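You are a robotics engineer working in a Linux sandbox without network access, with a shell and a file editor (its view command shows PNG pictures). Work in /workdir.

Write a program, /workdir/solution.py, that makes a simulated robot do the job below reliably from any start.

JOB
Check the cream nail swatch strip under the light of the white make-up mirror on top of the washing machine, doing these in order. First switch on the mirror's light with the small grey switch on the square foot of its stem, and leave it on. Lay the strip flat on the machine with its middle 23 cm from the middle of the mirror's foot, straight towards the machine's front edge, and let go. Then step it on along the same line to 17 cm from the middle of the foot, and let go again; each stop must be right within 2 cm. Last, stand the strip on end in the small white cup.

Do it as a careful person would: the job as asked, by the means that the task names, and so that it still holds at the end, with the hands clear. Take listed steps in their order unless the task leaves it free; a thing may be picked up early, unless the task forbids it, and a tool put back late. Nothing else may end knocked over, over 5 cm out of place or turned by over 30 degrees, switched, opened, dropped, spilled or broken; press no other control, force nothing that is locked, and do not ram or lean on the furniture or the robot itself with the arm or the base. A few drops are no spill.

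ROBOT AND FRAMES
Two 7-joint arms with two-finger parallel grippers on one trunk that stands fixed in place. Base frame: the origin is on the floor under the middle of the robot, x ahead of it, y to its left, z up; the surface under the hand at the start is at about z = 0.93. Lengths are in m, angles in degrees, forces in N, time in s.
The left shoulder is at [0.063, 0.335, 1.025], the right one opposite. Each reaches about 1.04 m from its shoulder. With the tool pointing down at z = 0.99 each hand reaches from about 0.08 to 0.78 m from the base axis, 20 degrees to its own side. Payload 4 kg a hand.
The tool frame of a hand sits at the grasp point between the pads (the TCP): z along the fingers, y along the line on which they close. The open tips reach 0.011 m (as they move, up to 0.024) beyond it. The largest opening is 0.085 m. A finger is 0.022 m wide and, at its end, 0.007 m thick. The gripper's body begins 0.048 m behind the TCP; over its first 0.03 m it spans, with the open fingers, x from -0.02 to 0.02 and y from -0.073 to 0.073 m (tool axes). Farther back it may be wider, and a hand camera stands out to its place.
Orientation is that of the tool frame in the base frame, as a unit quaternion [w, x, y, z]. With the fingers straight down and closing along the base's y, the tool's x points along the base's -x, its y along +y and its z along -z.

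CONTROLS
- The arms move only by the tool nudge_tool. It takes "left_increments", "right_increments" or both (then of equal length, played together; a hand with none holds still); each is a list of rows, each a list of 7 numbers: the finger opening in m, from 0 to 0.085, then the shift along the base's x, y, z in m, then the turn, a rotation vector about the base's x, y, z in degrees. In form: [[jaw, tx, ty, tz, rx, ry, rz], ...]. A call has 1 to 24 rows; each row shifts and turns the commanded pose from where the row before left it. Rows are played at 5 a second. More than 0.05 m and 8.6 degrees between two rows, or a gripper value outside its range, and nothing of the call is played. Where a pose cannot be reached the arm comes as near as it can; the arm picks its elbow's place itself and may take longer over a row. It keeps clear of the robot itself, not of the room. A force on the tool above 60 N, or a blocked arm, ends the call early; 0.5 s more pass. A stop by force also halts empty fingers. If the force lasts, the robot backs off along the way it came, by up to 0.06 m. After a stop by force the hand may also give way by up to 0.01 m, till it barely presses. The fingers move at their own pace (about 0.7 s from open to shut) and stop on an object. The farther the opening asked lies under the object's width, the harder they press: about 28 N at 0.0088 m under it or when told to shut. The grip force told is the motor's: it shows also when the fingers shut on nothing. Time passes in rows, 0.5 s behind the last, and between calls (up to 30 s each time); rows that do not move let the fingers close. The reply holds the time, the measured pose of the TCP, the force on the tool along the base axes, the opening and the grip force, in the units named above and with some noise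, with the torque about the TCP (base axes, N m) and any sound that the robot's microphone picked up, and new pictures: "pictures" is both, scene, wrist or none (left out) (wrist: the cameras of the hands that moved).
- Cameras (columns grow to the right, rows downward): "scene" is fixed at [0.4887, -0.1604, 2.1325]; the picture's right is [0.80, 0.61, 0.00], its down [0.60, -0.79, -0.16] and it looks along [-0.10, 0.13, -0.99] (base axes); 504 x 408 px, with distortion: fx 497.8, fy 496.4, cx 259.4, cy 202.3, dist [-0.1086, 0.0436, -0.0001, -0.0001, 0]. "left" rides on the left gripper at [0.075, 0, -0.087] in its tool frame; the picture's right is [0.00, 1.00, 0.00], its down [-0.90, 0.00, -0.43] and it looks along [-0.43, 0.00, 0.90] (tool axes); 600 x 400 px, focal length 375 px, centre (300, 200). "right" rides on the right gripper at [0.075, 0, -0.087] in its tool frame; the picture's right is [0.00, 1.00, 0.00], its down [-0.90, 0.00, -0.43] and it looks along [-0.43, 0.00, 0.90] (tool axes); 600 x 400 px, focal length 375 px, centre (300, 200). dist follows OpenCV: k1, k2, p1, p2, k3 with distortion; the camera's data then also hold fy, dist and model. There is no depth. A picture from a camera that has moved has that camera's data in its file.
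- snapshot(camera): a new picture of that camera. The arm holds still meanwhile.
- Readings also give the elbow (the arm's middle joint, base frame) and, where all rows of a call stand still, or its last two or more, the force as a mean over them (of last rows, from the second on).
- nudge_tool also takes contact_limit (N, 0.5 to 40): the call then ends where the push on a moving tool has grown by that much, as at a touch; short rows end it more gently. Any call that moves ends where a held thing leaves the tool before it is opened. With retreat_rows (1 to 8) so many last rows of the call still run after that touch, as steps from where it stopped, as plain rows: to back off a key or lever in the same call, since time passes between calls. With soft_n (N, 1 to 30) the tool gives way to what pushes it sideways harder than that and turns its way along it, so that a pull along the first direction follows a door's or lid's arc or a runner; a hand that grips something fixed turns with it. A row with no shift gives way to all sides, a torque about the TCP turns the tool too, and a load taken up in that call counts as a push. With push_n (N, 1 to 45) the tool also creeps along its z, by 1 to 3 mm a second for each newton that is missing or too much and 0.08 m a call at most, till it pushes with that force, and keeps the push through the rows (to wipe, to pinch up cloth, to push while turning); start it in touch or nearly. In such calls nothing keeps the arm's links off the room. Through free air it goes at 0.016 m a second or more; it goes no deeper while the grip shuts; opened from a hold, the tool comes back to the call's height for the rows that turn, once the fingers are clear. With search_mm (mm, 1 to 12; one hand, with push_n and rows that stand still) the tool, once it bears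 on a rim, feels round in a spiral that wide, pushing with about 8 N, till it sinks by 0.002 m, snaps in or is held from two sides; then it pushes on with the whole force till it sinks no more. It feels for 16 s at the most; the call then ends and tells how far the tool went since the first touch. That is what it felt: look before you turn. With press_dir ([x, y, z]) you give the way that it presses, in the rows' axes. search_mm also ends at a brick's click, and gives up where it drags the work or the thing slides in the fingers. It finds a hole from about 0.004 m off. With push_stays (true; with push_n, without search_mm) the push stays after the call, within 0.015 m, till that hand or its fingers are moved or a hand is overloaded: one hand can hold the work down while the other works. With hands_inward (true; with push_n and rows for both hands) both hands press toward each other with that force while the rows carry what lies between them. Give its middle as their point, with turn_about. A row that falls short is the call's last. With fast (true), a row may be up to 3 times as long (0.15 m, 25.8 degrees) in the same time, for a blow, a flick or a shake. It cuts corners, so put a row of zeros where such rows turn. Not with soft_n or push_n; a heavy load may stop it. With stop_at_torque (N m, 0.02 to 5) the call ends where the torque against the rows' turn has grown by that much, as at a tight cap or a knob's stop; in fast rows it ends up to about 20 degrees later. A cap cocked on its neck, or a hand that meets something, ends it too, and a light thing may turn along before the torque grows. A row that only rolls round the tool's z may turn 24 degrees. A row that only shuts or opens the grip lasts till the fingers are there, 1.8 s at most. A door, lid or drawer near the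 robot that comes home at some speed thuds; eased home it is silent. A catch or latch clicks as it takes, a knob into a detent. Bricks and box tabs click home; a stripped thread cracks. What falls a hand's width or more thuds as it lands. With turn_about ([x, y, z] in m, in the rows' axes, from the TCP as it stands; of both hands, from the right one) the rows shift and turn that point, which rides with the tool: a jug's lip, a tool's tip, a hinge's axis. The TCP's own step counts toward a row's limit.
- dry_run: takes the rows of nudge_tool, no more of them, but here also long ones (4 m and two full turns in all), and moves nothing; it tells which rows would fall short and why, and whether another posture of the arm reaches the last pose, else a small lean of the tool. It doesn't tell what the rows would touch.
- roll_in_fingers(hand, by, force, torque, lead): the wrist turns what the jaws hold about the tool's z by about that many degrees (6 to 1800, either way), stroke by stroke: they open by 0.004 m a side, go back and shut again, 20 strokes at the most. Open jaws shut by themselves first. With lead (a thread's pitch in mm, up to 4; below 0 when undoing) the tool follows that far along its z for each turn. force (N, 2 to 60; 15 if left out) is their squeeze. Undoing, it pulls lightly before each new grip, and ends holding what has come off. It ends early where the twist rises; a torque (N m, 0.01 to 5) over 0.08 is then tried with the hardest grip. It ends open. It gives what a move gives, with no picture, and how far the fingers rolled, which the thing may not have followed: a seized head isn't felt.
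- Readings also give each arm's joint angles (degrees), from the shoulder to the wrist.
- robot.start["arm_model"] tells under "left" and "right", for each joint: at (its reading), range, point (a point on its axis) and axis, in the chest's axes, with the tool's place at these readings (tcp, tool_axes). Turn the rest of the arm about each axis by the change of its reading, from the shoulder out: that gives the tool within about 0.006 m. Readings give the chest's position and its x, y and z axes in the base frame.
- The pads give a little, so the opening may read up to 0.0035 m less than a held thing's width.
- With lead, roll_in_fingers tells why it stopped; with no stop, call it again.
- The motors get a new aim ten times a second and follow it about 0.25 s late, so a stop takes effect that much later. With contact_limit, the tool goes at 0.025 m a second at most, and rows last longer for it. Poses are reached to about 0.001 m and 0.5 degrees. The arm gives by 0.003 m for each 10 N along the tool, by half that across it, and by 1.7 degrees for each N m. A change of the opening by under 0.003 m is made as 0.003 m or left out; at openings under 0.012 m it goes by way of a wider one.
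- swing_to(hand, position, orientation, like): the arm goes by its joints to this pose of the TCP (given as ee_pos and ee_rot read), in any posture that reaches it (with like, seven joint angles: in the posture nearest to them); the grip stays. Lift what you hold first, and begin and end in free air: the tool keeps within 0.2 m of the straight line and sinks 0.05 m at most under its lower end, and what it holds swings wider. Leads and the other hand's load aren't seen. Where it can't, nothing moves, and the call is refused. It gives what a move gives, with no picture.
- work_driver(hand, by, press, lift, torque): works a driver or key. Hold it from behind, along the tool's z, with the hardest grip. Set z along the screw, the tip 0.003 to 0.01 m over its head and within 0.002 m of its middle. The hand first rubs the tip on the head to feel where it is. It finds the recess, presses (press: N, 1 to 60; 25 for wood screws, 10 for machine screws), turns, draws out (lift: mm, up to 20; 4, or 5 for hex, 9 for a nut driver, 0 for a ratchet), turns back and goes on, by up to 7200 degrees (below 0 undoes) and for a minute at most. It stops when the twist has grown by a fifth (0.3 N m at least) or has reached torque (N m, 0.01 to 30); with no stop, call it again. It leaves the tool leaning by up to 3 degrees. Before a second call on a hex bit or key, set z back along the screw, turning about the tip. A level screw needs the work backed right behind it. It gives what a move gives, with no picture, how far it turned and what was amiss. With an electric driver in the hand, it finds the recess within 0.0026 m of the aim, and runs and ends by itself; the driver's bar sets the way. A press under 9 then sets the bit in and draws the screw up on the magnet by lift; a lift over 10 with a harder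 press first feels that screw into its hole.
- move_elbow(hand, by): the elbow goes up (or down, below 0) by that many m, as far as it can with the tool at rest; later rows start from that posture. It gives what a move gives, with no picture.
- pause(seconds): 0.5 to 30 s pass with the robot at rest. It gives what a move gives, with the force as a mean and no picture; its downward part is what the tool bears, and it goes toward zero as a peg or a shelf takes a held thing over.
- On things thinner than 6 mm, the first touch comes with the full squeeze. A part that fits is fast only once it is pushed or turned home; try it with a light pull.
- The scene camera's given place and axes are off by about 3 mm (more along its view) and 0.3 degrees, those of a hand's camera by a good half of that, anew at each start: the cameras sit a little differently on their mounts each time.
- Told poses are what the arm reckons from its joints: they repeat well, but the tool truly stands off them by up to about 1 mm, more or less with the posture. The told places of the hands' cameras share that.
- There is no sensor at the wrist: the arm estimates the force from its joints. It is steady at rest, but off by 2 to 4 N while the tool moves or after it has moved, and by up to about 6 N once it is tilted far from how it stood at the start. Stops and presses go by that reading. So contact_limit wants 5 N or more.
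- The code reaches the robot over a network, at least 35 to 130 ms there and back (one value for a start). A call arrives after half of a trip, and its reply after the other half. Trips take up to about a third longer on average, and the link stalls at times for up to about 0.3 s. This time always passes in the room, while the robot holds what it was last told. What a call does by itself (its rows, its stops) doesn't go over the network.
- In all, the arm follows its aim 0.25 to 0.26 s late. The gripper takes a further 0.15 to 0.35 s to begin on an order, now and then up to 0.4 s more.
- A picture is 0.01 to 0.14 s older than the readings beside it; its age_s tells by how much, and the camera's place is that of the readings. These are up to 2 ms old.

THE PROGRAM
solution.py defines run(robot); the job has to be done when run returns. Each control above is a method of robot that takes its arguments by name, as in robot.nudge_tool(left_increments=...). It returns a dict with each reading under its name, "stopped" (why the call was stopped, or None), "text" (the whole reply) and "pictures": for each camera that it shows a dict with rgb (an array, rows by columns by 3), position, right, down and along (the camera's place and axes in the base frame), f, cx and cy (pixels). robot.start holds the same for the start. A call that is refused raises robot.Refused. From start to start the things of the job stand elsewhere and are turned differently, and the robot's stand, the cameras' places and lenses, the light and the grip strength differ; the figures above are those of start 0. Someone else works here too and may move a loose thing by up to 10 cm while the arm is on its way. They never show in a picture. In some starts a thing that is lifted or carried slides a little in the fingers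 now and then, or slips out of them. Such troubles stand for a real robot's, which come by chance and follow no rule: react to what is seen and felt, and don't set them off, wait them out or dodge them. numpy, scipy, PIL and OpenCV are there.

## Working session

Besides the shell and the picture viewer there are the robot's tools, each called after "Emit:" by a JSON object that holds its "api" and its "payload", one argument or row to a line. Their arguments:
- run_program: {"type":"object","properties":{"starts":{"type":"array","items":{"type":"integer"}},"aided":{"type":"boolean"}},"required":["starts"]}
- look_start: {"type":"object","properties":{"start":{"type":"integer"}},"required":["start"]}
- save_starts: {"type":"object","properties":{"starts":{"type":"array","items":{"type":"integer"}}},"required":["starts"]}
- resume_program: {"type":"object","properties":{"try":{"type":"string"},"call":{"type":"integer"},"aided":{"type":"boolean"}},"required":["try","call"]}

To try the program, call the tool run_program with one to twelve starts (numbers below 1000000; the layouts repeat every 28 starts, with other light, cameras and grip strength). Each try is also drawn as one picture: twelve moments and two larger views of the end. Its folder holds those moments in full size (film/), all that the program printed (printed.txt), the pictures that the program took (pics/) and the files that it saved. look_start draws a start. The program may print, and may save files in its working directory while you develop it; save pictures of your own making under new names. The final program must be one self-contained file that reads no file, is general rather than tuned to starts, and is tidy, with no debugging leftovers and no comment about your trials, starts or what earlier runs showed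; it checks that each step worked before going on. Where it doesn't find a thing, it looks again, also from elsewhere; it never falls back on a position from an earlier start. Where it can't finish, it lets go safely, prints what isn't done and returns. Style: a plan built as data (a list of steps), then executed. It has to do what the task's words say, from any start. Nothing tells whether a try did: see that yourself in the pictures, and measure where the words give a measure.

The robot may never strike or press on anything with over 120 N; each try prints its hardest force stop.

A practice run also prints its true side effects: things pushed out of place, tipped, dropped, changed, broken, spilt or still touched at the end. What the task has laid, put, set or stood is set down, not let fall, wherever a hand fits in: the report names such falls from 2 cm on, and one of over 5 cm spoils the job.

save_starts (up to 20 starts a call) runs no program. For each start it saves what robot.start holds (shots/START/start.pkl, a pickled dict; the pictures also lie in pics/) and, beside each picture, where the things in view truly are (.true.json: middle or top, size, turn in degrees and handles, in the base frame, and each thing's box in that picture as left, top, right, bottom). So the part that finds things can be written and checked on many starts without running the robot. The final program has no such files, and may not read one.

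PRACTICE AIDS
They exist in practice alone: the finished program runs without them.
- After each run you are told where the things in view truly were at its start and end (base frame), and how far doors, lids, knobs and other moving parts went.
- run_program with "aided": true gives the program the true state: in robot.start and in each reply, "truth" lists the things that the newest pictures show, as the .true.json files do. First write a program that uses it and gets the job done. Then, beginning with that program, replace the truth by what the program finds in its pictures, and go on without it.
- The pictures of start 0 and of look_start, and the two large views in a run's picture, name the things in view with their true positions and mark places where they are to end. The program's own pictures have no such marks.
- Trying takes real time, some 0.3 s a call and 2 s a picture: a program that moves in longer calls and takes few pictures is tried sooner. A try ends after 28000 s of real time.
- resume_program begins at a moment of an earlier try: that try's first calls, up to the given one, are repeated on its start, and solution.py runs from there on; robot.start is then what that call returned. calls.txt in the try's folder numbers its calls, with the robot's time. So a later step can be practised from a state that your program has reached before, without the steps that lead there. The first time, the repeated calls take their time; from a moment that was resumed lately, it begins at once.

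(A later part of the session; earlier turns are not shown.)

```bash
cd /workdir; cat > tab2.py <<'E'
import json,pickle,glob,sys
import numpy as np
for s in range(int(sys.argv[1]),int(sys.argv[2])):
    T={}
    for c in ['scene','left','right']:
        for t in json.load(open(f'shots/{s}/pics/000_{c}.true.json'))['things']: T[t['name']]=t
    g=lambda n,k='centre':T.get(n,{}).get(k)
    print(s,'sw',g('mirror light switch'),g('mirror light switch','axis'),'strip',g('nail swatch')[:2],g('nail swatch','yaw'),'cup',g('rinsing cup')[:2],'pot',(g('gel polish pot') or [None])[:2],'top',g('washer top','top'), [n for n in T if not any(k in n for k in ['washer','mirror','swatch','cup','pot','dryer','lint'])])
E
python3 tab2.py 0 40
cat > mont.py <<'E'
import sys,cv2,numpy as np
out=sys.argv[1]; cols=int(sys.argv[2]); sc=float(sys.argv[3]); fs=sys.argv[4:]
ims=[]
for f in fs:
    im=cv2.imread(f); im=cv2.resize(im,None,fx=sc,fy=sc,interpolation=cv2.INTER_AREA if sc<1 else cv2.INTER_CUBIC)
    cv2.putText(im,'/'.join(f.split('/')[-3:]).replace('pics/','').replace('.png',''),(3,12),0,0.4,(0,0,255),1); ims.append(im)
h=max(i.shape[0] for i in ims); w=max(i.shape[1] for i in ims)
rows=(len(ims)+cols-1)//cols
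M=np.zeros((rows*h,cols*w,3),np.uint8)
for k,i in enumerate(ims): M[k//cols*h:k//cols*h+i.shape[0],k%cols*w:k%cols*w+i.shape[1]]=i
cv2.imwrite(out,M)
E
python3 mont.py m1.png 4 1 $(for i in 0 1 2 3 4 5 6 7 8 9 10 11; do echo shots/$i/pics/000_scene.png; done)
```

```text
0 sw [0.7, -0.114, 0.958] [-1.0, 0.0, 0.0] strip [0.368, -0.072] 90.0 cup [0.507, 0.134] pot [0.57, -0.283] top [0.625, -0.025, 0.93] []
1 sw [0.748, -0.02, 0.958] [-1.0, 0.0, 0.0] strip [0.428, -0.126] 90.0 cup [0.457, 0.168] pot [None] top [0.625, 0.025, 0.93] []
2 sw [0.716, 0.011, 0.958] [-1.0, 0.0, 0.0] strip [0.587, -0.238] 90.0 cup [0.341, 0.082] pot [0.532, -0.36] top [0.625, -0.075, 0.93] []
3 sw [0.94, -0.098, 0.958] [-1.0, 0.0, 0.0] strip [0.549, -0.33] 90.0 cup [0.453, 0.216] pot [0.67, -0.208] top [0.725, -0.025, 0.93] []
4 sw [0.904, -0.075, 0.958] [-1.0, 0.0, 0.0] strip [0.779, -0.194] 90.0 cup [0.834, 0.167] pot [None] top [0.675, -0.025, 0.93] []
5 sw [0.708, 0.168, 0.958] [-1.0, 0.0, 0.0] strip [0.356, -0.311] 90.0 cup [0.406, -0.065] pot [0.531, -0.31] top [0.625, -0.025, 0.93] []
6 sw [0.682, -0.107, 0.958] [-1.0, 0.0, 0.0] strip [0.408, -0.264] 90.0 cup [0.448, 0.135] pot [None] top [0.675, -0.025, 0.93] []
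7 sw [0.909, 0.003, 0.958] [-1.0, 0.0, 0.0] strip [0.479, -0.243] 90.0 cup [0.489, 0.308] pot [0.671, -0.26] top [0.675, 0.025, 0.93] []
8 sw [0.919, -0.045, 0.958] [-1.0, 0.0, 0.0] strip [0.439, 0.079] 90.0 cup [0.584, 0.1] pot [0.663, -0.26] top [0.675, 0.025, 0.93] []
9 sw [0.777, -0.159, 0.958] [-1.0, 0.0, 0.0] strip [0.516, -0.217] 90.0 cup [0.534, 0.099] pot [0.607, -0.31] top [0.625, -0.025, 0.93] []
10 sw [0.891, -0.113, 0.958] [-1.0, 0.0, 0.0] strip [0.526, -0.194] 90.0 cup [0.779, 0.148] pot [None] top [0.725, -0.025, 0.93] []
11 sw [0.775, 0.012, 0.958] [-1.0, 0.0, 0.0] strip [0.418, -0.206] 90.0 cup [0.652, 0.167] pot [None] top [0.675, -0.025, 0.93] []
12 sw [0.712, -0.001, 0.958] [-1.0, 0.0, 0.0] strip [0.52, -0.051] 90.0 cup [0.461, 0.158] pot [0.611, -0.31] top [0.625, -0.025, 0.93] []
13 sw [0.684, -0.096, 0.958] [-1.0, 0.0, 0.0] strip [0.633, -0.155] 90.0 cup [0.436, 0.208] pot [None] top [0.675, -0.025, 0.93] []
14 sw [0.709, 0.011, 0.958] [-1.0, 0.0, 0.0] strip [0.544, -0.283] 90.0 cup [0.564, 0.261] pot [0.62, -0.215] top [0.675, -0.025, 0.93] []
15 sw [0.78, -0.113, 0.958] [-1.0, 0.0, 0.0] strip [0.526, -0.113] 90.0 cup [0.652, 0.18] pot [0.62, -0.223] top [0.675, 0.025, 0.93] []
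16 sw [0.766, 0.051, 0.958] [-1.0, 0.0, 0.0] strip [0.502, -0.14] 90.0 cup [0.786, 0.27] pot [None] top [0.675, -0.025, 0.93] []
17 sw [0.739, -0.021, 0.958] [-1.0, 0.0, 0.0] strip [0.348, -0.25] 90.0 cup [0.359, 0.081] pot [0.521, -0.31] top [0.625, -0.025, 0.93] []
18 sw [0.793, -0.038, 0.958] [-1.0, 0.0, 0.0] strip [0.578, -0.234] 90.0 cup [0.378, -0.024] pot [0.667, -0.31] top [0.675, -0.025, 0.93] []
19 sw [0.818, -0.123, 0.958] [-1.0, 0.0, 0.0] strip [0.44, -0.041] 90.0 cup [0.498, 0.135] pot [0.57, -0.265] top [0.625, -0.075, 0.93] []
20 sw [0.665, -0.197, 0.958] [-1.0, 0.0, 0.0] strip [0.558, -0.021] 90.0 cup [0.486, 0.107] pot [0.667, -0.31] top [0.675, -0.025, 0.93] []
21 sw [0.695, 0.08, 0.958] [-1.0, 0.0, 0.0] strip [0.464, 0.032] 90.0 cup [0.331, 0.151] pot [0.519, -0.26] top [0.625, 0.025, 0.93] []
22 sw [0.663, 0.075, 0.958] [-1.0, 0.0, 0.0] strip [0.361, -0.307] 90.0 cup [0.608, 0.228] pot [0.57, -0.233] top [0.625, -0.025, 0.93] []
23 sw [0.877, -0.17, 0.958] [-1.0, 0.0, 0.0] strip [0.55, -0.135] 90.0 cup [0.456, 0.1] pot [None] top [0.725, -0.025, 0.93] []
24 sw [0.717, 0.082, 0.958] [-1.0, 0.0, 0.0] strip [0.402, -0.006] 90.0 cup [0.367, 0.225] pot [0.57, -0.305] top [0.625, -0.075, 0.93] []
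25 sw [0.89, -0.073, 0.958] [-1.0, 0.0, 0.0] strip [0.426, -0.252] 90.0 cup [0.657, 0.158] pot [None] top [0.675, -0.075, 0.93] []
26 sw [0.872, 0.004, 0.958] [-1.0, 0.0, 0.0] strip [0.646, -0.096] 90.0 cup [0.544, 0.308] pot [None] top [0.725, 0.025, 0.93] []
27 sw [0.901, -0.055, 0.958] [-1.0, 0.0, 0.0] strip [0.523, -0.091] 90.0 cup [0.481, 0.124] pot [0.64, -0.31] top [0.625, -0.025, 0.93] []
28 sw [0.7, -0.114, 0.958] [-1.0, 0.0, 0.0] strip [0.368, -0.072] 90.0 cup [0.507, 0.134] pot [0.57, -0.283] top [0.625, -0.025, 0.93] []
29 sw [0.748, -0.02, 0.958] [-1.0, 0.0, 0.0] strip [0.428, -0.126] 90.0 cup [0.457, 0.168] pot [None] top [0.625, 0.025, 0.93] []
30 sw [0.716, 0.011, 0.958] [-1.0, 0.0, 0.0] strip [0.587, -0.238] 90.0 cup [0.341, 0.082] pot [0.532, -0.36] top [0.625, -0.075, 0.93] []
31 sw [0.94, -0.098, 0.958] [-1.0, 0.0, 0.0] strip [0.549, -0.33] 90.0 cup [0.453, 0.216] pot [0.67, -0.208] top [0.725, -0.025, 0.93] []
32 sw [0.904, -0.075, 0.958] [-1.0, 0.0, 0.0] strip [0.779, -0.194] 90.0 cup [0.834, 0.167] pot [None] top [0.675, -0.025, 0.93] []
33 sw [0.708, 0.168, 0.958] [-1.0, 0.0, 0.0] strip [0.356, -0.311] 90.0 cup [0.406, -0.065] pot [0.531, -0.31] top [0.625, -0.025, 0.93] []
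34 sw [0.682, -0.107, 0.958] [-1.0, 0.0, 0.0] strip [0.408, -0.264] 90.0 cup [0.448, 0.135] pot [None] top [0.675, -0.025, 0.93] []
35 sw [0.909, 0.003, 0.958] [-1.0, 0.0, 0.0] strip [0.479, -0.243] 90.0 cup [0.489, 0.308] pot [0.671, -0.26] top [0.675, 0.025, 0.93] []
36 sw [0.919, -0.045, 0.958] [-1.0, 0.0, 0.0] strip [0.439, 0.079] 90.0 cup [0.584, 0.1] pot [0.663, -0.26] top [0.675, 0.025, 0.93] []
37 sw [0.777, -0.159, 0.958] [-1.0, 0.0, 0.0] strip [0.516, -0.217] 90.0 cup [0.534, 0.099] pot [0.607, -0.31] top [0.625, -0.025, 0.93] []
38 sw [0.891, -0.113, 0.958] [-1.0, 0.0, 0.0] strip [0.526, -0.194] 90.0 cup [0.779, 0.148] pot [None] top [0.725, -0.025, 0.93] []
39 sw [0.775, 0.012, 0.958] [-1.0, 0.0, 0.0] strip [0.418, -0.206] 90.0 cup [0.652, 0.167] pot [None] top [0.675, -0.025, 0.93] []
```

View /workdir/m1.png

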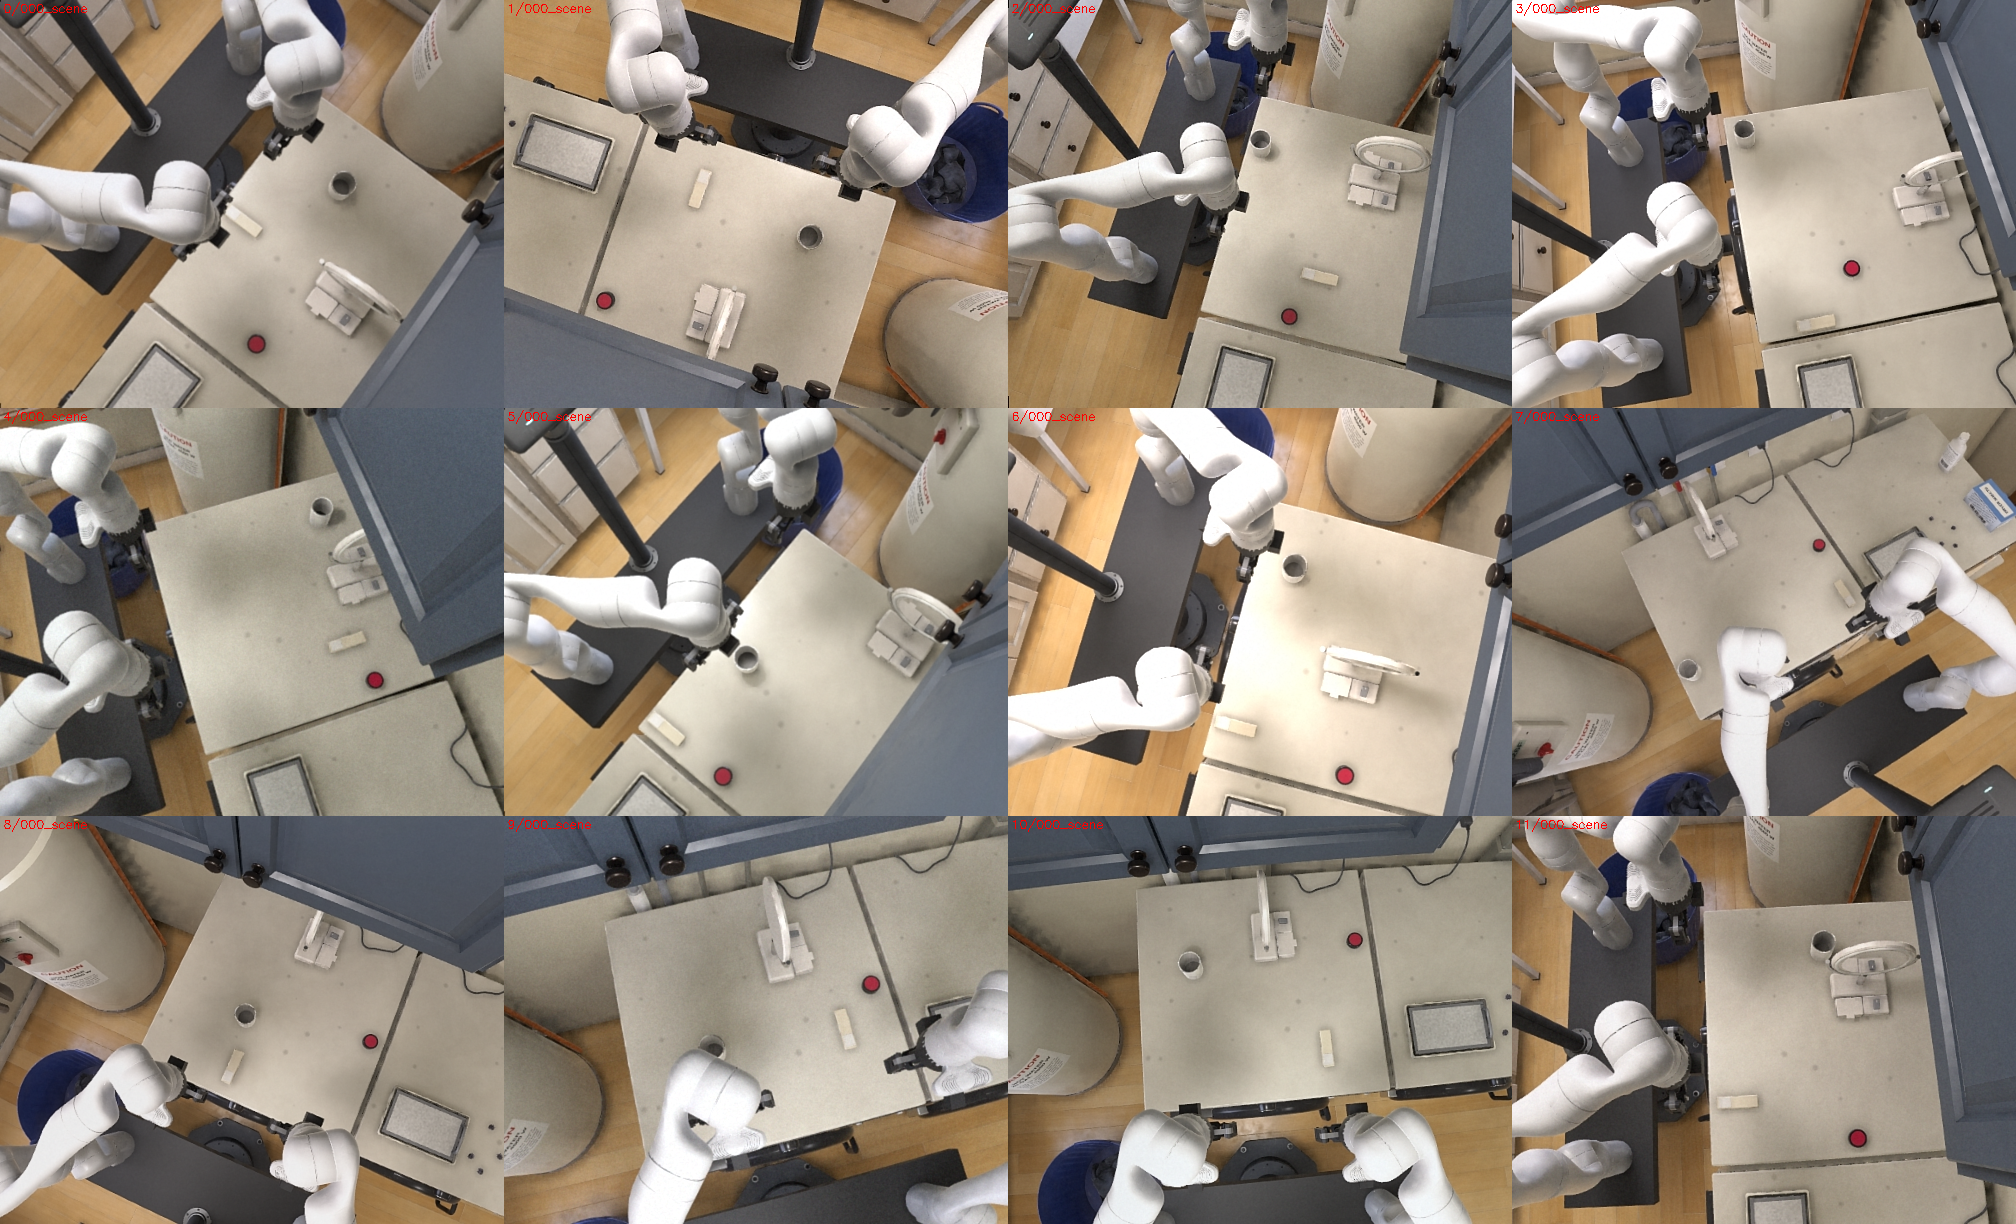

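```bash
cd /workdir; python3 mont.py m1.png 4 1 $(for i in 12 13 14 15 16 17 18 19 20 21 22 23 24 25 26 27; do echo shots/$i/pics/000_scene.png; done);python3 mont.py m2.png 3 1 $(for i in 0 2 6 13 20 22; do echo shots/$i/pics/000_right.png shots/$i/pics/000_left.png; done)
```

```text
(no output)
```

View /workdir/m1.png

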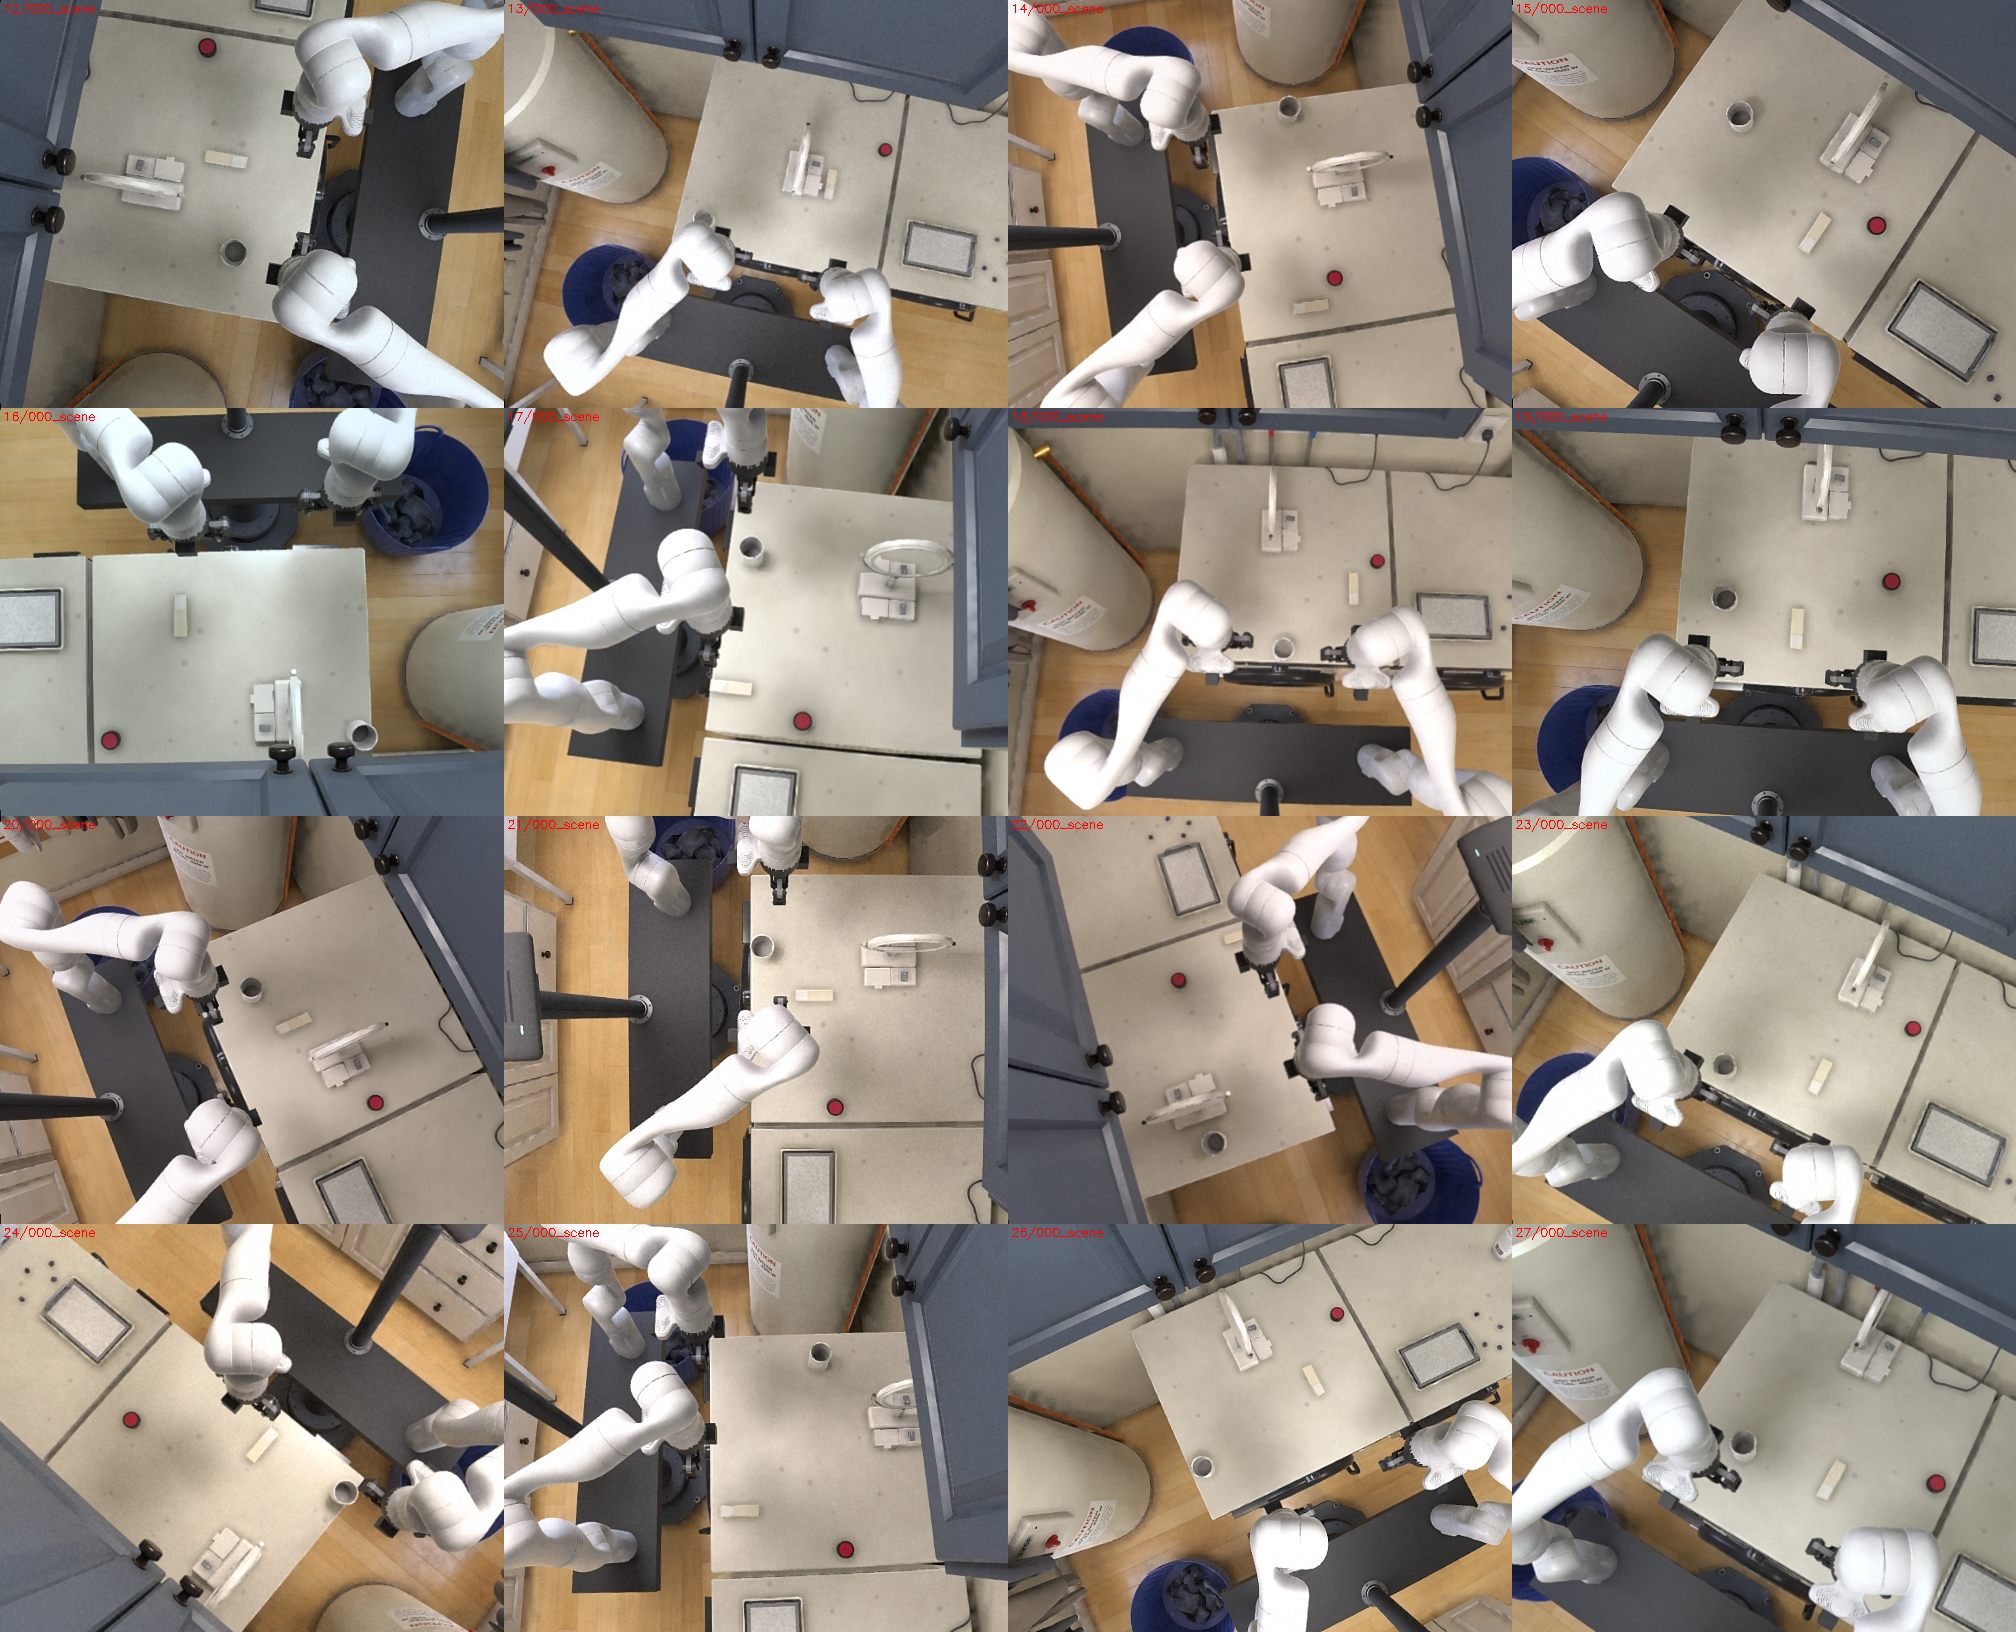

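View /workdir/m2.png

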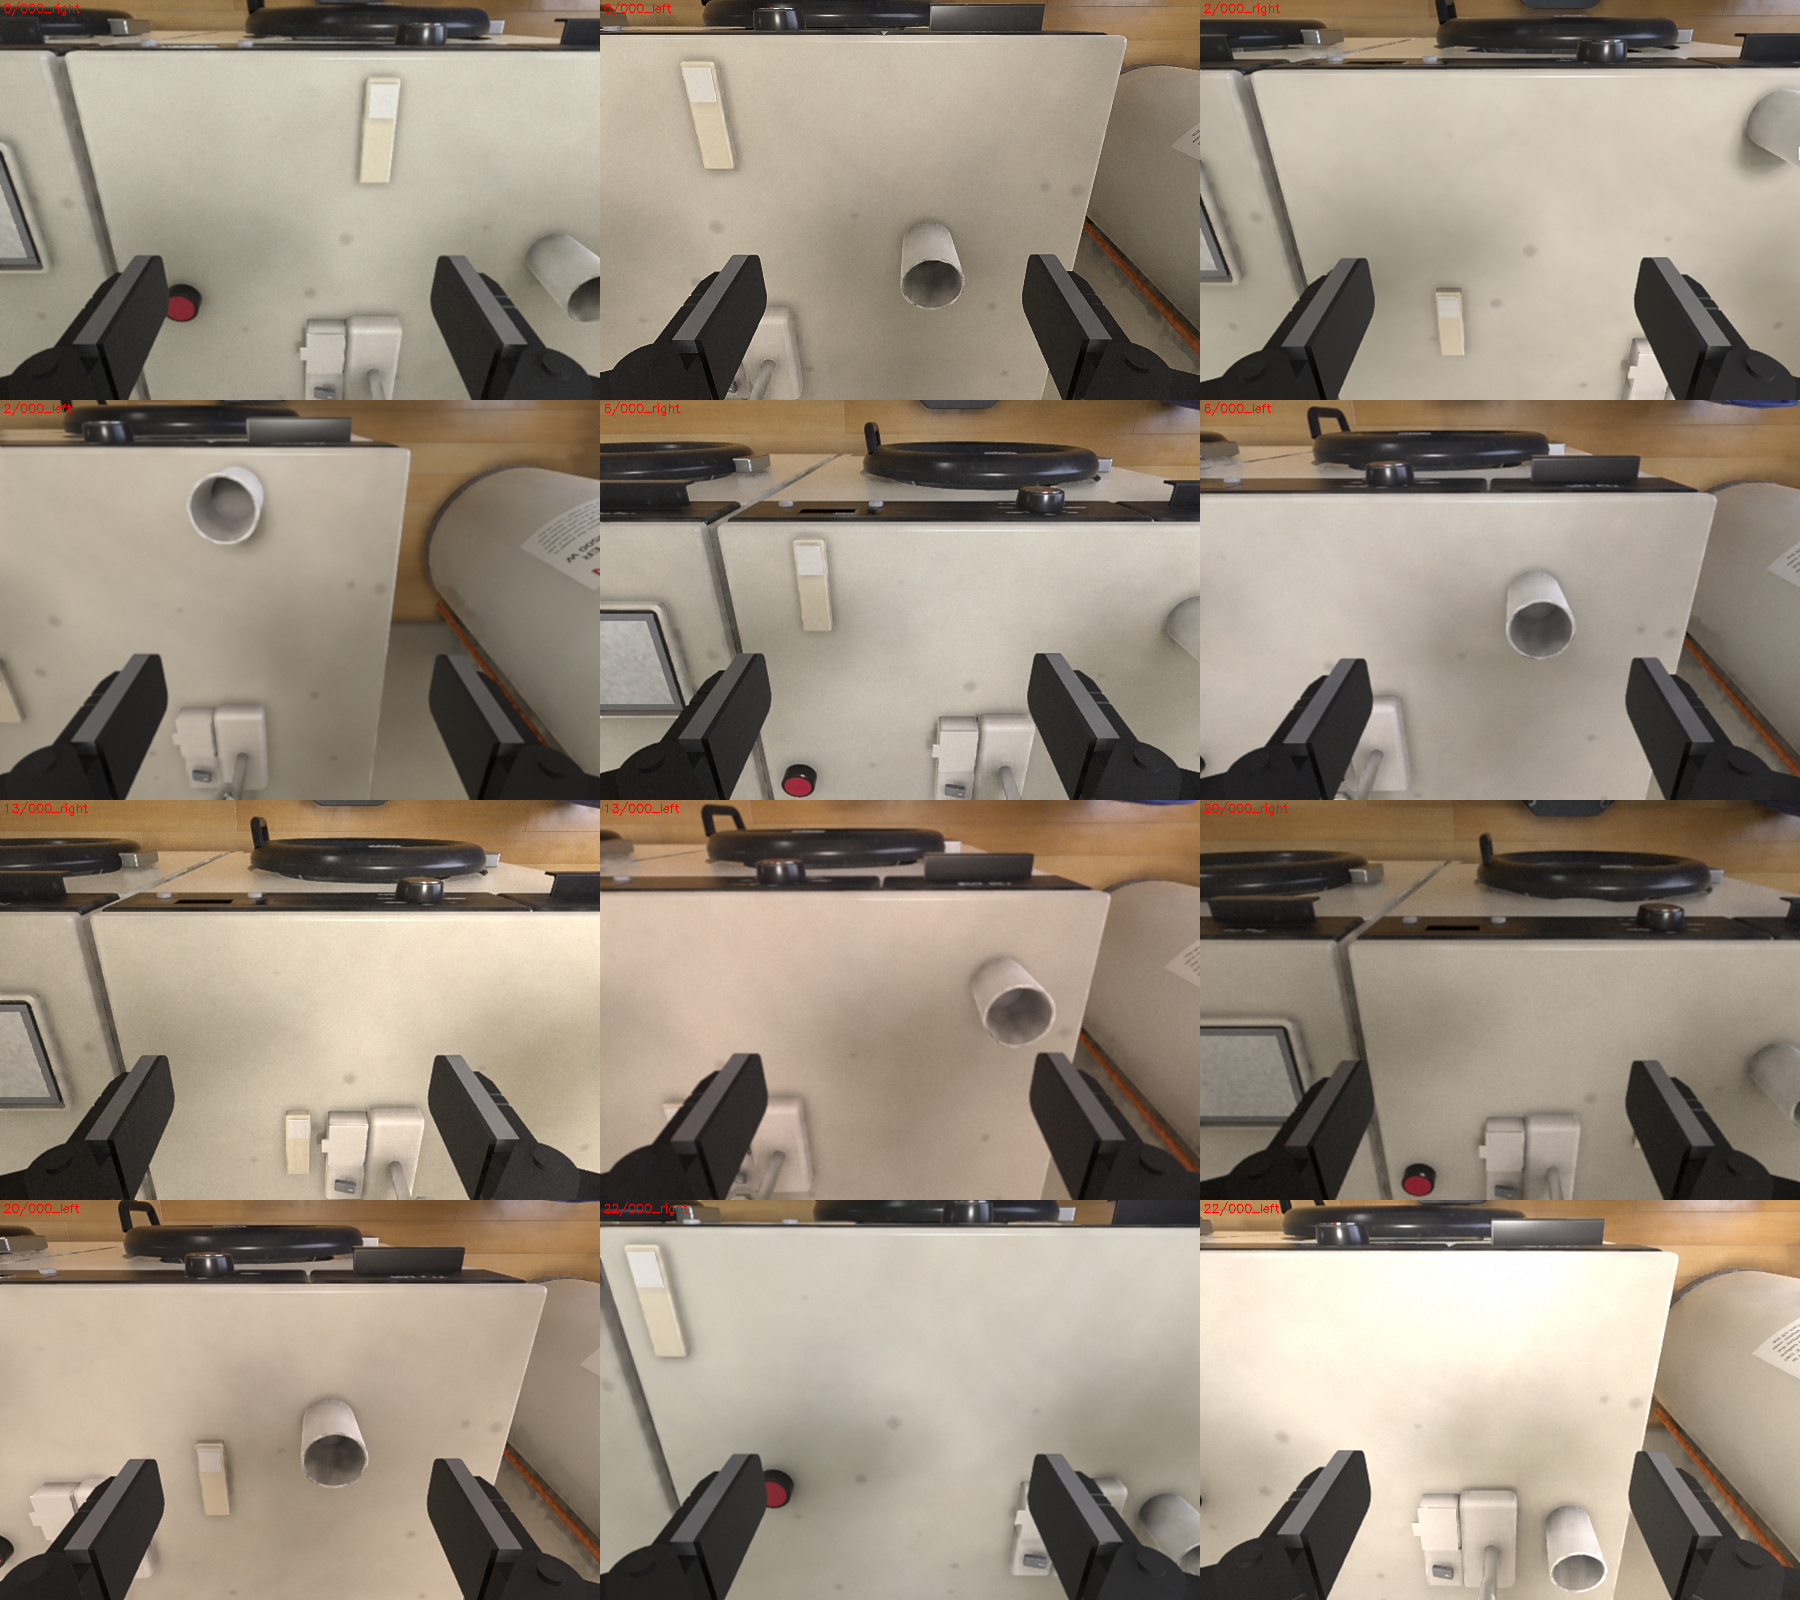

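```bash
cd /workdir; python3 -c "import torch" ; python3 -c "import numba"; python3 -c "import sklearn"; python3 -c "import mujoco"; python3 -c "import matplotlib"; which gcc g++; free -g; python3 --version
cat > solution.py <<'E'
import numpy as np, pickle
from scipy.spatial.transform import Rotation as Rot
def quat(R):
    x,y,z,w=Rot.from_matrix(R).as_quat(); return [w,x,y,z]
def mat(q): return Rot.from_quat([q[1],q[2],q[3],q[0]]).as_matrix()
def ori(az,tilt,roll=0):
    R=np.diag([-1.,1,-1])
    return (Rot.from_euler('z',az,degrees=True)*Rot.from_euler('y',-tilt,degrees=True)).as_matrix()@R@Rot.from_euler('z',roll,degrees=True).as_matrix()
def run(robot):
    st={'r':robot.start}; log=[]
    def go(h,p,R,jaw=0.085,**k):
        r=st['r']; p0=np.array(r[h+'_ee_pos']); R0=mat(r[h+'_ee_rot'])
        d=np.array(p)-p0; w=Rot.from_matrix(R@R0.T).as_rotvec(degrees=True)
        n=int(max(1,np.ceil(np.linalg.norm(d)/0.04),np.ceil(np.linalg.norm(w)/8)))
        rows=[[jaw,*(d/n),*(w/n)]]*n
        for i in range(0,n,24):
            r=robot.nudge_tool(**{h+'_increments':[list(map(float,x)) for x in rows[i:i+24]]},**k)
        st['r']=r; print(h,p,r['stopped'],r[h+'_ee_pos'],r[h+'_joint angles'],r['t']); return r
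    def snap(*cs):
        for c in cs:
            r=robot.snapshot(camera=c); log.append(r)
    T={t['name']:t for t in robot.start['truth']}
    m=np.array(T['make-up mirror head']['pivot'])*[1,1,0]+[0,-0.03,0.93]
    go('left',[0.35,0.35,1.2],ori(0,0))
    print(st['r']['text'])
    go('right',m+[-0.10,-0.05,0.16],ori(0,0)); snap('right','scene')
    go('right',m+[0.02,-0.09,0.14],ori(0,0,-90)); snap('right','scene')
    go('right',m+[0.02,-0.06,0.07],ori(90,15,0)); snap('right','scene')
    go('right',m+[0.0,-0.2,0.14],ori(90,45,0)); snap('right','scene')
    go('right',m+[-0.2,-0.12,0.14],ori(30,45,0)); snap('right','scene')
    go('right',m+[-0.15,0.0,0.08],ori(0,40,0)); snap('right','scene')
    go('right',m+[-0.2,-0.1,0.2],ori(0,0,0))
    go('left',[0.42,0.14,1.25],ori(-90,70,0)); snap('left','scene')
    go('right',m+[-0.2,-0.1,0.2],ori(0,0,-90),jaw=0.0); snap('left','right')
    go('left',[0.42,0.25,1.3],ori(0,75,0)); snap('left','scene')
    go('left',[0.47,0.134,1.06],ori(0,0,0)); snap('left','scene')
    print(robot.dry_run(left_increments=[[0.085,0.5,0,0,0,0,0],[0.085,-0.5,0,0,0,0,0]]))
    pickle.dump(log,open('log.pkl','wb'))
E
```

```text
               total        used        free      shared  buff/cache   available
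Mem:               3           0           3           0           0           3
Swap:              0           0           0
Python 3.13.15Traceback (most recent call last):
  File "<string>", line 1, in <module>
    import torch
ModuleNotFoundError: No module named 'torch'
Traceback (most recent call last):
  File "<string>", line 1, in <module>
    import numba
ModuleNotFoundError: No module named 'numba'
Traceback (most recent call last):
  File "<string>", line 1, in <module>
    import sklearn
ModuleNotFoundError: No module named 'sklearn'
Traceback (most recent call last):
  File "<string>", line 1, in <module>
    import matplotlib
ModuleNotFoundError: No module named 'matplotlib'
which: no gcc in (/usr/local/sbin:/usr/local/bin:/usr/sbin:/usr/bin:/sbin:/bin)
which: no g++ in (/usr/local/sbin:/usr/local/bin:/usr/sbin:/usr/bin:/sbin:/bin)
```

Emit:
{"api": "run_program", "payload": {
  "starts": [0],
  "aided": true
}}

```text
start 0: the program ran to its end; ended at 28 s after 33 calls; force stops 0; side effects: none; picture: runs/003_start0/film.png
truly, at the start (base frame, m): mirror light switch middle [0.7, -0.114, 0.958], turned to -0.0 degrees (shut 0.0, open 24.0); nail swatch middle [0.368, -0.072, 0.937], turned 90.0 degrees; washer top top [0.625, -0.025, 0.93], turned -90.0 degrees; rinsing cup middle [0.507, 0.134, 0.968], turned 37.0 degrees; make-up mirror head middle [0.663, -0.055, 1.13], turned to 0.0 degrees (shut 0.0, open 60.0); washer soap drawer middle [0.377, 0.191, 0.85], slid to 0.0 (shut 0.0, open 0.2); washer power button middle [0.294, -0.205, 0.84], slid to -0.0 (shut 0.0, open 0.002); gel polish pot middle [0.57, -0.283, 0.939], turned 0.0 degrees; washer program dial middle [0.286, -0.02, 0.856], turned to -0.0 degrees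 (shut 0.0, open 315.0); make-up mirror lid middle [0.633, -0.117, 0.956], turned to -0.0 degrees (shut 0.0, open 92.0); washer start button middle [0.294, -0.31, 0.84], slid to -0.0 (shut 0.0, open 0.002); make-up mirror middle [0.663, -0.081, 1.03], turned 0.0 degrees
truly, at the end (base frame, m): mirror light switch middle [0.7, -0.114, 0.958], turned to -0.0 degrees (shut 0.0, open 24.0); nail swatch middle [0.368, -0.072, 0.937], turned 90.0 degrees; rinsing cup middle [0.507, 0.134, 0.968], turned 37.0 degrees; washer soap drawer middle [0.377, 0.191, 0.85], slid to 0.0 (shut 0.0, open 0.2); make-up mirror head middle [0.664, -0.054, 1.13], turned to 0.0 degrees (shut 0.0, open 60.0); gel polish pot middle [0.57, -0.283, 0.939], turned 0.0 degrees; make-up mirror lid middle [0.633, -0.115, 0.956], turned to -0.0 degrees (shut 0.0, open 92.0); make-up mirror middle [0.664, -0.08, 1.03], turned -1.0 degrees; washer program dial middle [0.286, -0.02, 0.856], turned to -0.0 degrees (shut 0.0, open 315.0); lint screen middle [0.45, -0.54, 0.954], turned 0.0 degrees; dryer water tank middle [0.368, -0.482, 0.848], slid to 0.0 (shut 0.0, open 0.2)
truly, parts that move: mirror light switch turns from 0 (shut) to 24 (open) degrees: -0 at the start, -0 to -0 on the way, -0 at the end; make-up mirror head turns from 0 (shut) to 60 (open) degrees: 0 at the start, 0 to 0 on the way, 0 at the end; washer soap drawer slides from 0 (shut) to 200 (open) mm: 0 at the start, 0 to 0 on the way, 0 at the end; washer power button slides from 0 (shut) to 2 (open) mm: -0 at the start, -0 to -0 on the way, -0 at the end; washer program dial turns from 0 (shut) to 315 (open) degrees: -0 at the start, -0 to -0 on the way, -0 at the end; make-up mirror lid turns from 0 (shut) to 92 (open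) degrees: -0 at the start, -0 to -0 on the way, -0 at the end; washer start button slides from 0 (shut) to 2 (open) mm: -0 at the start, -0 to -0 on the way, -0 at the end; dryer water tank slides from 0 (shut) to 200 (open) mm: 0 at the start, 0 to 0 on the way, 0 at the end
30.8, 4.4, 121.8, 75.4, 60.3, 97.7] 24.9
left [0.47, 0.134, 1.06] None [0.4717, 0.134, 1.0602] [53.0, 23.1, 42.6, 80.0, -15.5, 82.9, 169.2] 27.6
{'stopped': None, 'text': 'left hand would fall short: row 1, 2 (row 1: joint 4, 6 at its end (1 is at the shoulder); short by 0.289 m and 0.0 degrees; another posture of the arm reaches the last pose)', 'left hand would fall short': 'row 1, 2 (row 1: joint 4, 6 at its end (1 is at the shoulder); short by 0.289 m and 0.0 degrees; another posture of the arm reaches the last pose)', 'truth': [{'name': 'mirror light switch', 'centre': [0.7, -0.114, 0.958], 'moves': 'turns', 'axis': [-1.0, 0.02, 0.0], 'pivot': [0.7, -0.113, 0.954], 'now': -0.0, 'shut_open': [0.0, 24.0]}, {'name': 'nail swatch', 'centre': [0.368, -0.072, 0.937], 'size': [0.03, 0.1, 0.014], 'yaw': 90.0, 'tilt': 0, 'foot_top_z': [0.93, 0.944]}, {'name': 'rinsing cup', 'centre': [0.507, 0.134, 0.968], 'size': [0.06, 0.058, 0.075], 'yaw': 37.0, 'tilt': 0, 'foot_top_z': [0.93, 1.005]}, {'name': 'washer soap drawer', 'centre': [0.377, 0.191, 0.85], 'handles': [[0.272, 0.195, 0.831]], 'moves': 'slides', 'axis': [-1.0, 0.0, 0.0], 'now': 0.0, 'shut_open': [0.0, 0.2]}, {'name': 'make-up mirror head', 'centre': [0.664, -0.054, 1.13], 'handles': [[0.664, -0.054, 1.218]], 'moves': 'turns', 'axis': [-1.0, 0.02, 0.0], 'pivot': [0.664, -0.054, 1.13], 'now': 0.0, 'shut_open': [0.0, 60.0]}, {'name': 'gel polish pot', 'centre': [0.57, -0.283, 0.939], 'size': [0.044, 0.044, 0.018], 'yaw': 0.0, 'tilt': 0, 'foot_top_z':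 [0.93, 0.948]}, {'name': 'make-up mirror lid', 'centre': [0.633, -0.115, 0.956], 'handles': [[0.633, -0.141, 0.956]], 'moves': 'turns', 'axis': [-1.0, 0.02, 0.0], 'pivot': [0.663, -0.092, 0.956], 'now': -0.0, 'shut_open': [0.0, 92.0]}, {'name': 'make-up mirror', 'centre': [0.664, -0.08, 1.03], 'size': [0.21, 0.112, 0.201], 'yaw': -1.0, 'tilt': 0, 'foot_top_z': [0.93, 1.131]}, {'name': 'washer program dial', 'centre': [0.286, -0.02, 0.856], 'handles': [[0.284, -0.02, 0.856]], 'moves': 'turns', 'axis': [1.0, 0.0, 0.0], 'pivot': [0.296, -0.02, 0.856], 'now': -0.0, 'shut_open': [0.0, 315.0]}, {'name': 'lint screen', 'centre': [0.45, -0.54, 0.954], 'size': [0.128, 0.216, 0.038], 'yaw': 0.0, 'tilt': 0, 'foot_top_z': [0.934, 0.973], 'handles': [[0.45, -0.642, 0.967]]}, {'name': 'dryer water tank', 'centre': [0.368, -0.482, 0.848], 'handles': [[0.272, -0.48, 0.831]], 'moves': 'slides', 'axis': [-1.0, 0.0, 0.0], 'now': 0.0, 'shut_open': [0.0, 0.2]}], 'pictures': {}}
```

```bash
cd /workdir; ls runs/003_start0 runs/003_start0/pics; cat runs/003_start0/printed.txt | cut -c1-300; cat runs/003_start0/calls.txt | cut -c1-200; python3 mont.py m2.png 3 1 $(ls runs/003_start0/pics/*_{right,left}.png | sort | grep -v 000_)
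```

```text
runs/003_start0:
calls.txt
film
film.png
log.pkl
pics
printed.txt
solution.py

runs/003_start0/pics:
000_left.json
000_left.png
000_right.json
000_right.png
000_scene.json
000_scene.png
004_right.json
004_right.png
005_scene.json
005_scene.png
007_right.json
007_right.png
008_scene.json
008_scene.png
010_right.json
010_right.png
011_scene.json
011_scene.png
013_right.json
013_right.png
014_scene.json
014_scene.png
016_right.json
016_right.png
017_scene.json
017_scene.png
019_right.json
019_right.png
020_scene.json
020_scene.png
023_left.json
023_left.png
024_scene.json
024_scene.png
026_left.json
026_left.png
027_right.json
027_right.png
029_left.json
029_left.png
030_scene.json
030_scene.png
032_left.json
032_left.png
033_scene.json
033_scene.png
left [0.35, 0.35, 1.2] None [0.3501, 0.3499, 1.1992] [65.5, -8.2, 59.3, 82.0, 7.1, 102.2, 175.1] 3.5
t: 3.5
left_ee_pos: [0.3501, 0.3499, 1.1992]
left_ee_rot: [-0.001, 0.0, 1.0, -0.001]
left_wrist_force: [0.7, -1.7, -0.9]
left_torque: [0.27, -0.06, -0.12]
left_gripper_width: 0.0851
left_gripper_force: 0.1
left_joint angles: [65.5, -8.2, 59.3, 82.0, 7.1, 102.2, 175.1]
left_elbow: [0.045, 0.3829, 1.442]
right_ee_pos: [0.3466, -0.146, 1.197]
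right_ee_rot: [0.0, 0.002, 1.0, 0.0]
right_wrist_force: [-0.6, -1.2, 0.5]
right_torque: [0.22, -0.16, -0.02]
right_gripper_width: 0.0851
right_gripper_force: 0.0
right_joint angles: [32.0, 4.4, -0.5, 74.2, 0.0, 101.4, 147.3]
right_elbow: [0.09, -0.3172, 1.444]
left joints allow a turn about the tool's z of: [40.0, -350.0]
chest position: [0.0001, 0.0, 1.0249]
chest axes: [[1.0, 0.0, 0.0], [0.0, 1.0, 0.0], [0.0, 0.0, 1.0]]
right [ 0.563 -0.135  1.09 ] None [0.563, -0.1351, 1.0899] [22.7, 32.4, 3.6, 54.0, -2.0, 93.7, 159.9] 6.2
right [ 0.683 -0.175  1.07 ] None [0.6157, -0.1522, 1.0795] [-1.5, 60.6, -99.9, 41.4, 76.3, 117.4, 175.1] 9.1
right [ 0.683 -0.145  1.   ] None [0.616, -0.1529, 1.0776] [-2.3, 60.8, -100.2, 42.7, 76.1, 116.6, 175.5] 10.7
right [ 0.663 -0.285  1.07 ] None [0.6172, -0.1594, 1.0756] [-5.1, 63.6, -108.8, 46.8, 80.8, 117.4, 175.1] 11.7
right [ 0.463 -0.205  1.07 ] None [0.4623, -0.2054, 1.0708] [-49.6, 61.9, -130.7, 126.3, 82.7, 79.1, 117.9] 13.9
right [ 0.513 -0.085  1.01 ] None [0.5135, -0.0853, 1.0092] [-9.1, 39.9, -83.4, 110.9, 84.3, 74.5, 77.2] 15.5
right [ 0.463 -0.185  1.13 ] None [0.4631, -0.1842, 1.1306] [-21.9, 42.4, -96.1, 71.1, 44.7, 107.3, 120.5] 17.1
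left [0.42, 0.14, 1.25] stopped in row 12 (left hand): the arm was blocked (upper arm on something outside); the commanded pose is now the measured one [0.4006, 0.2021, 1.2365] [114.4, -60.2, 40.3, 97.2, 34.6, 75.4, 175.5] 19.9
right [ 0.463 -0.185  1.13 ] None [0.4626, -0.1837, 1.1294] [-18.1, 52.1, -111.1, 71.4, 56.2, 117.3, 175.4] 22.4
left [0.42, 0.25, 1.3] None [0.4204, 0.2502, 1.3] [63.2, -30.8, 4.4, 121.8, 75.4, 60.3, 97.7] 24.9
left [0.47, 0.134, 1.06] None [0.4717, 0.134, 1.0602] [53.0, 23.1, 42.6, 80.0, -15.5, 82.9, 169.2] 27.6
{'stopped': None, 'text': 'left hand would fall short: row 1, 2 (row 1: joint 4, 6 at its end (1 is at the shoulder); short by 0.289 m and 0.0 degrees; another posture of the arm reaches the last pose)', 'left hand would fall short': 'row 1, 2 (row 1: joint 4, 6 at its end (1 is at the shoulder); sh
1 3.5 s nudge_tool
2 6.2 s nudge_tool
3 6.2 s snapshot
4 6.2 s snapshot
5 9.1 s nudge_tool
6 9.2 s snapshot
7 9.2 s snapshot
8 10.7 s nudge_tool
9 10.8 s snapshot
10 10.8 s snapshot
11 11.7 s nudge_tool
12 11.8 s snapshot
13 11.8 s snapshot
14 13.9 s nudge_tool
15 13.9 s snapshot
16 14.0 s snapshot
17 15.5 s nudge_tool
18 15.5 s snapshot
19 15.6 s snapshot
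20 17.1 s nudge_tool
21 19.9 s nudge_tool
22 20.0 s snapshot
23 20.1 s snapshot
24 22.4 s nudge_tool
25 22.4 s snapshot
26 22.5 s snapshot
27 24.9 s nudge_tool
28 24.9 s snapshot
29 24.9 s snapshot
30 27.6 s nudge_tool
31 27.6 s snapshot
32 27.7 s snapshot
33 27.8 s dry_run
```

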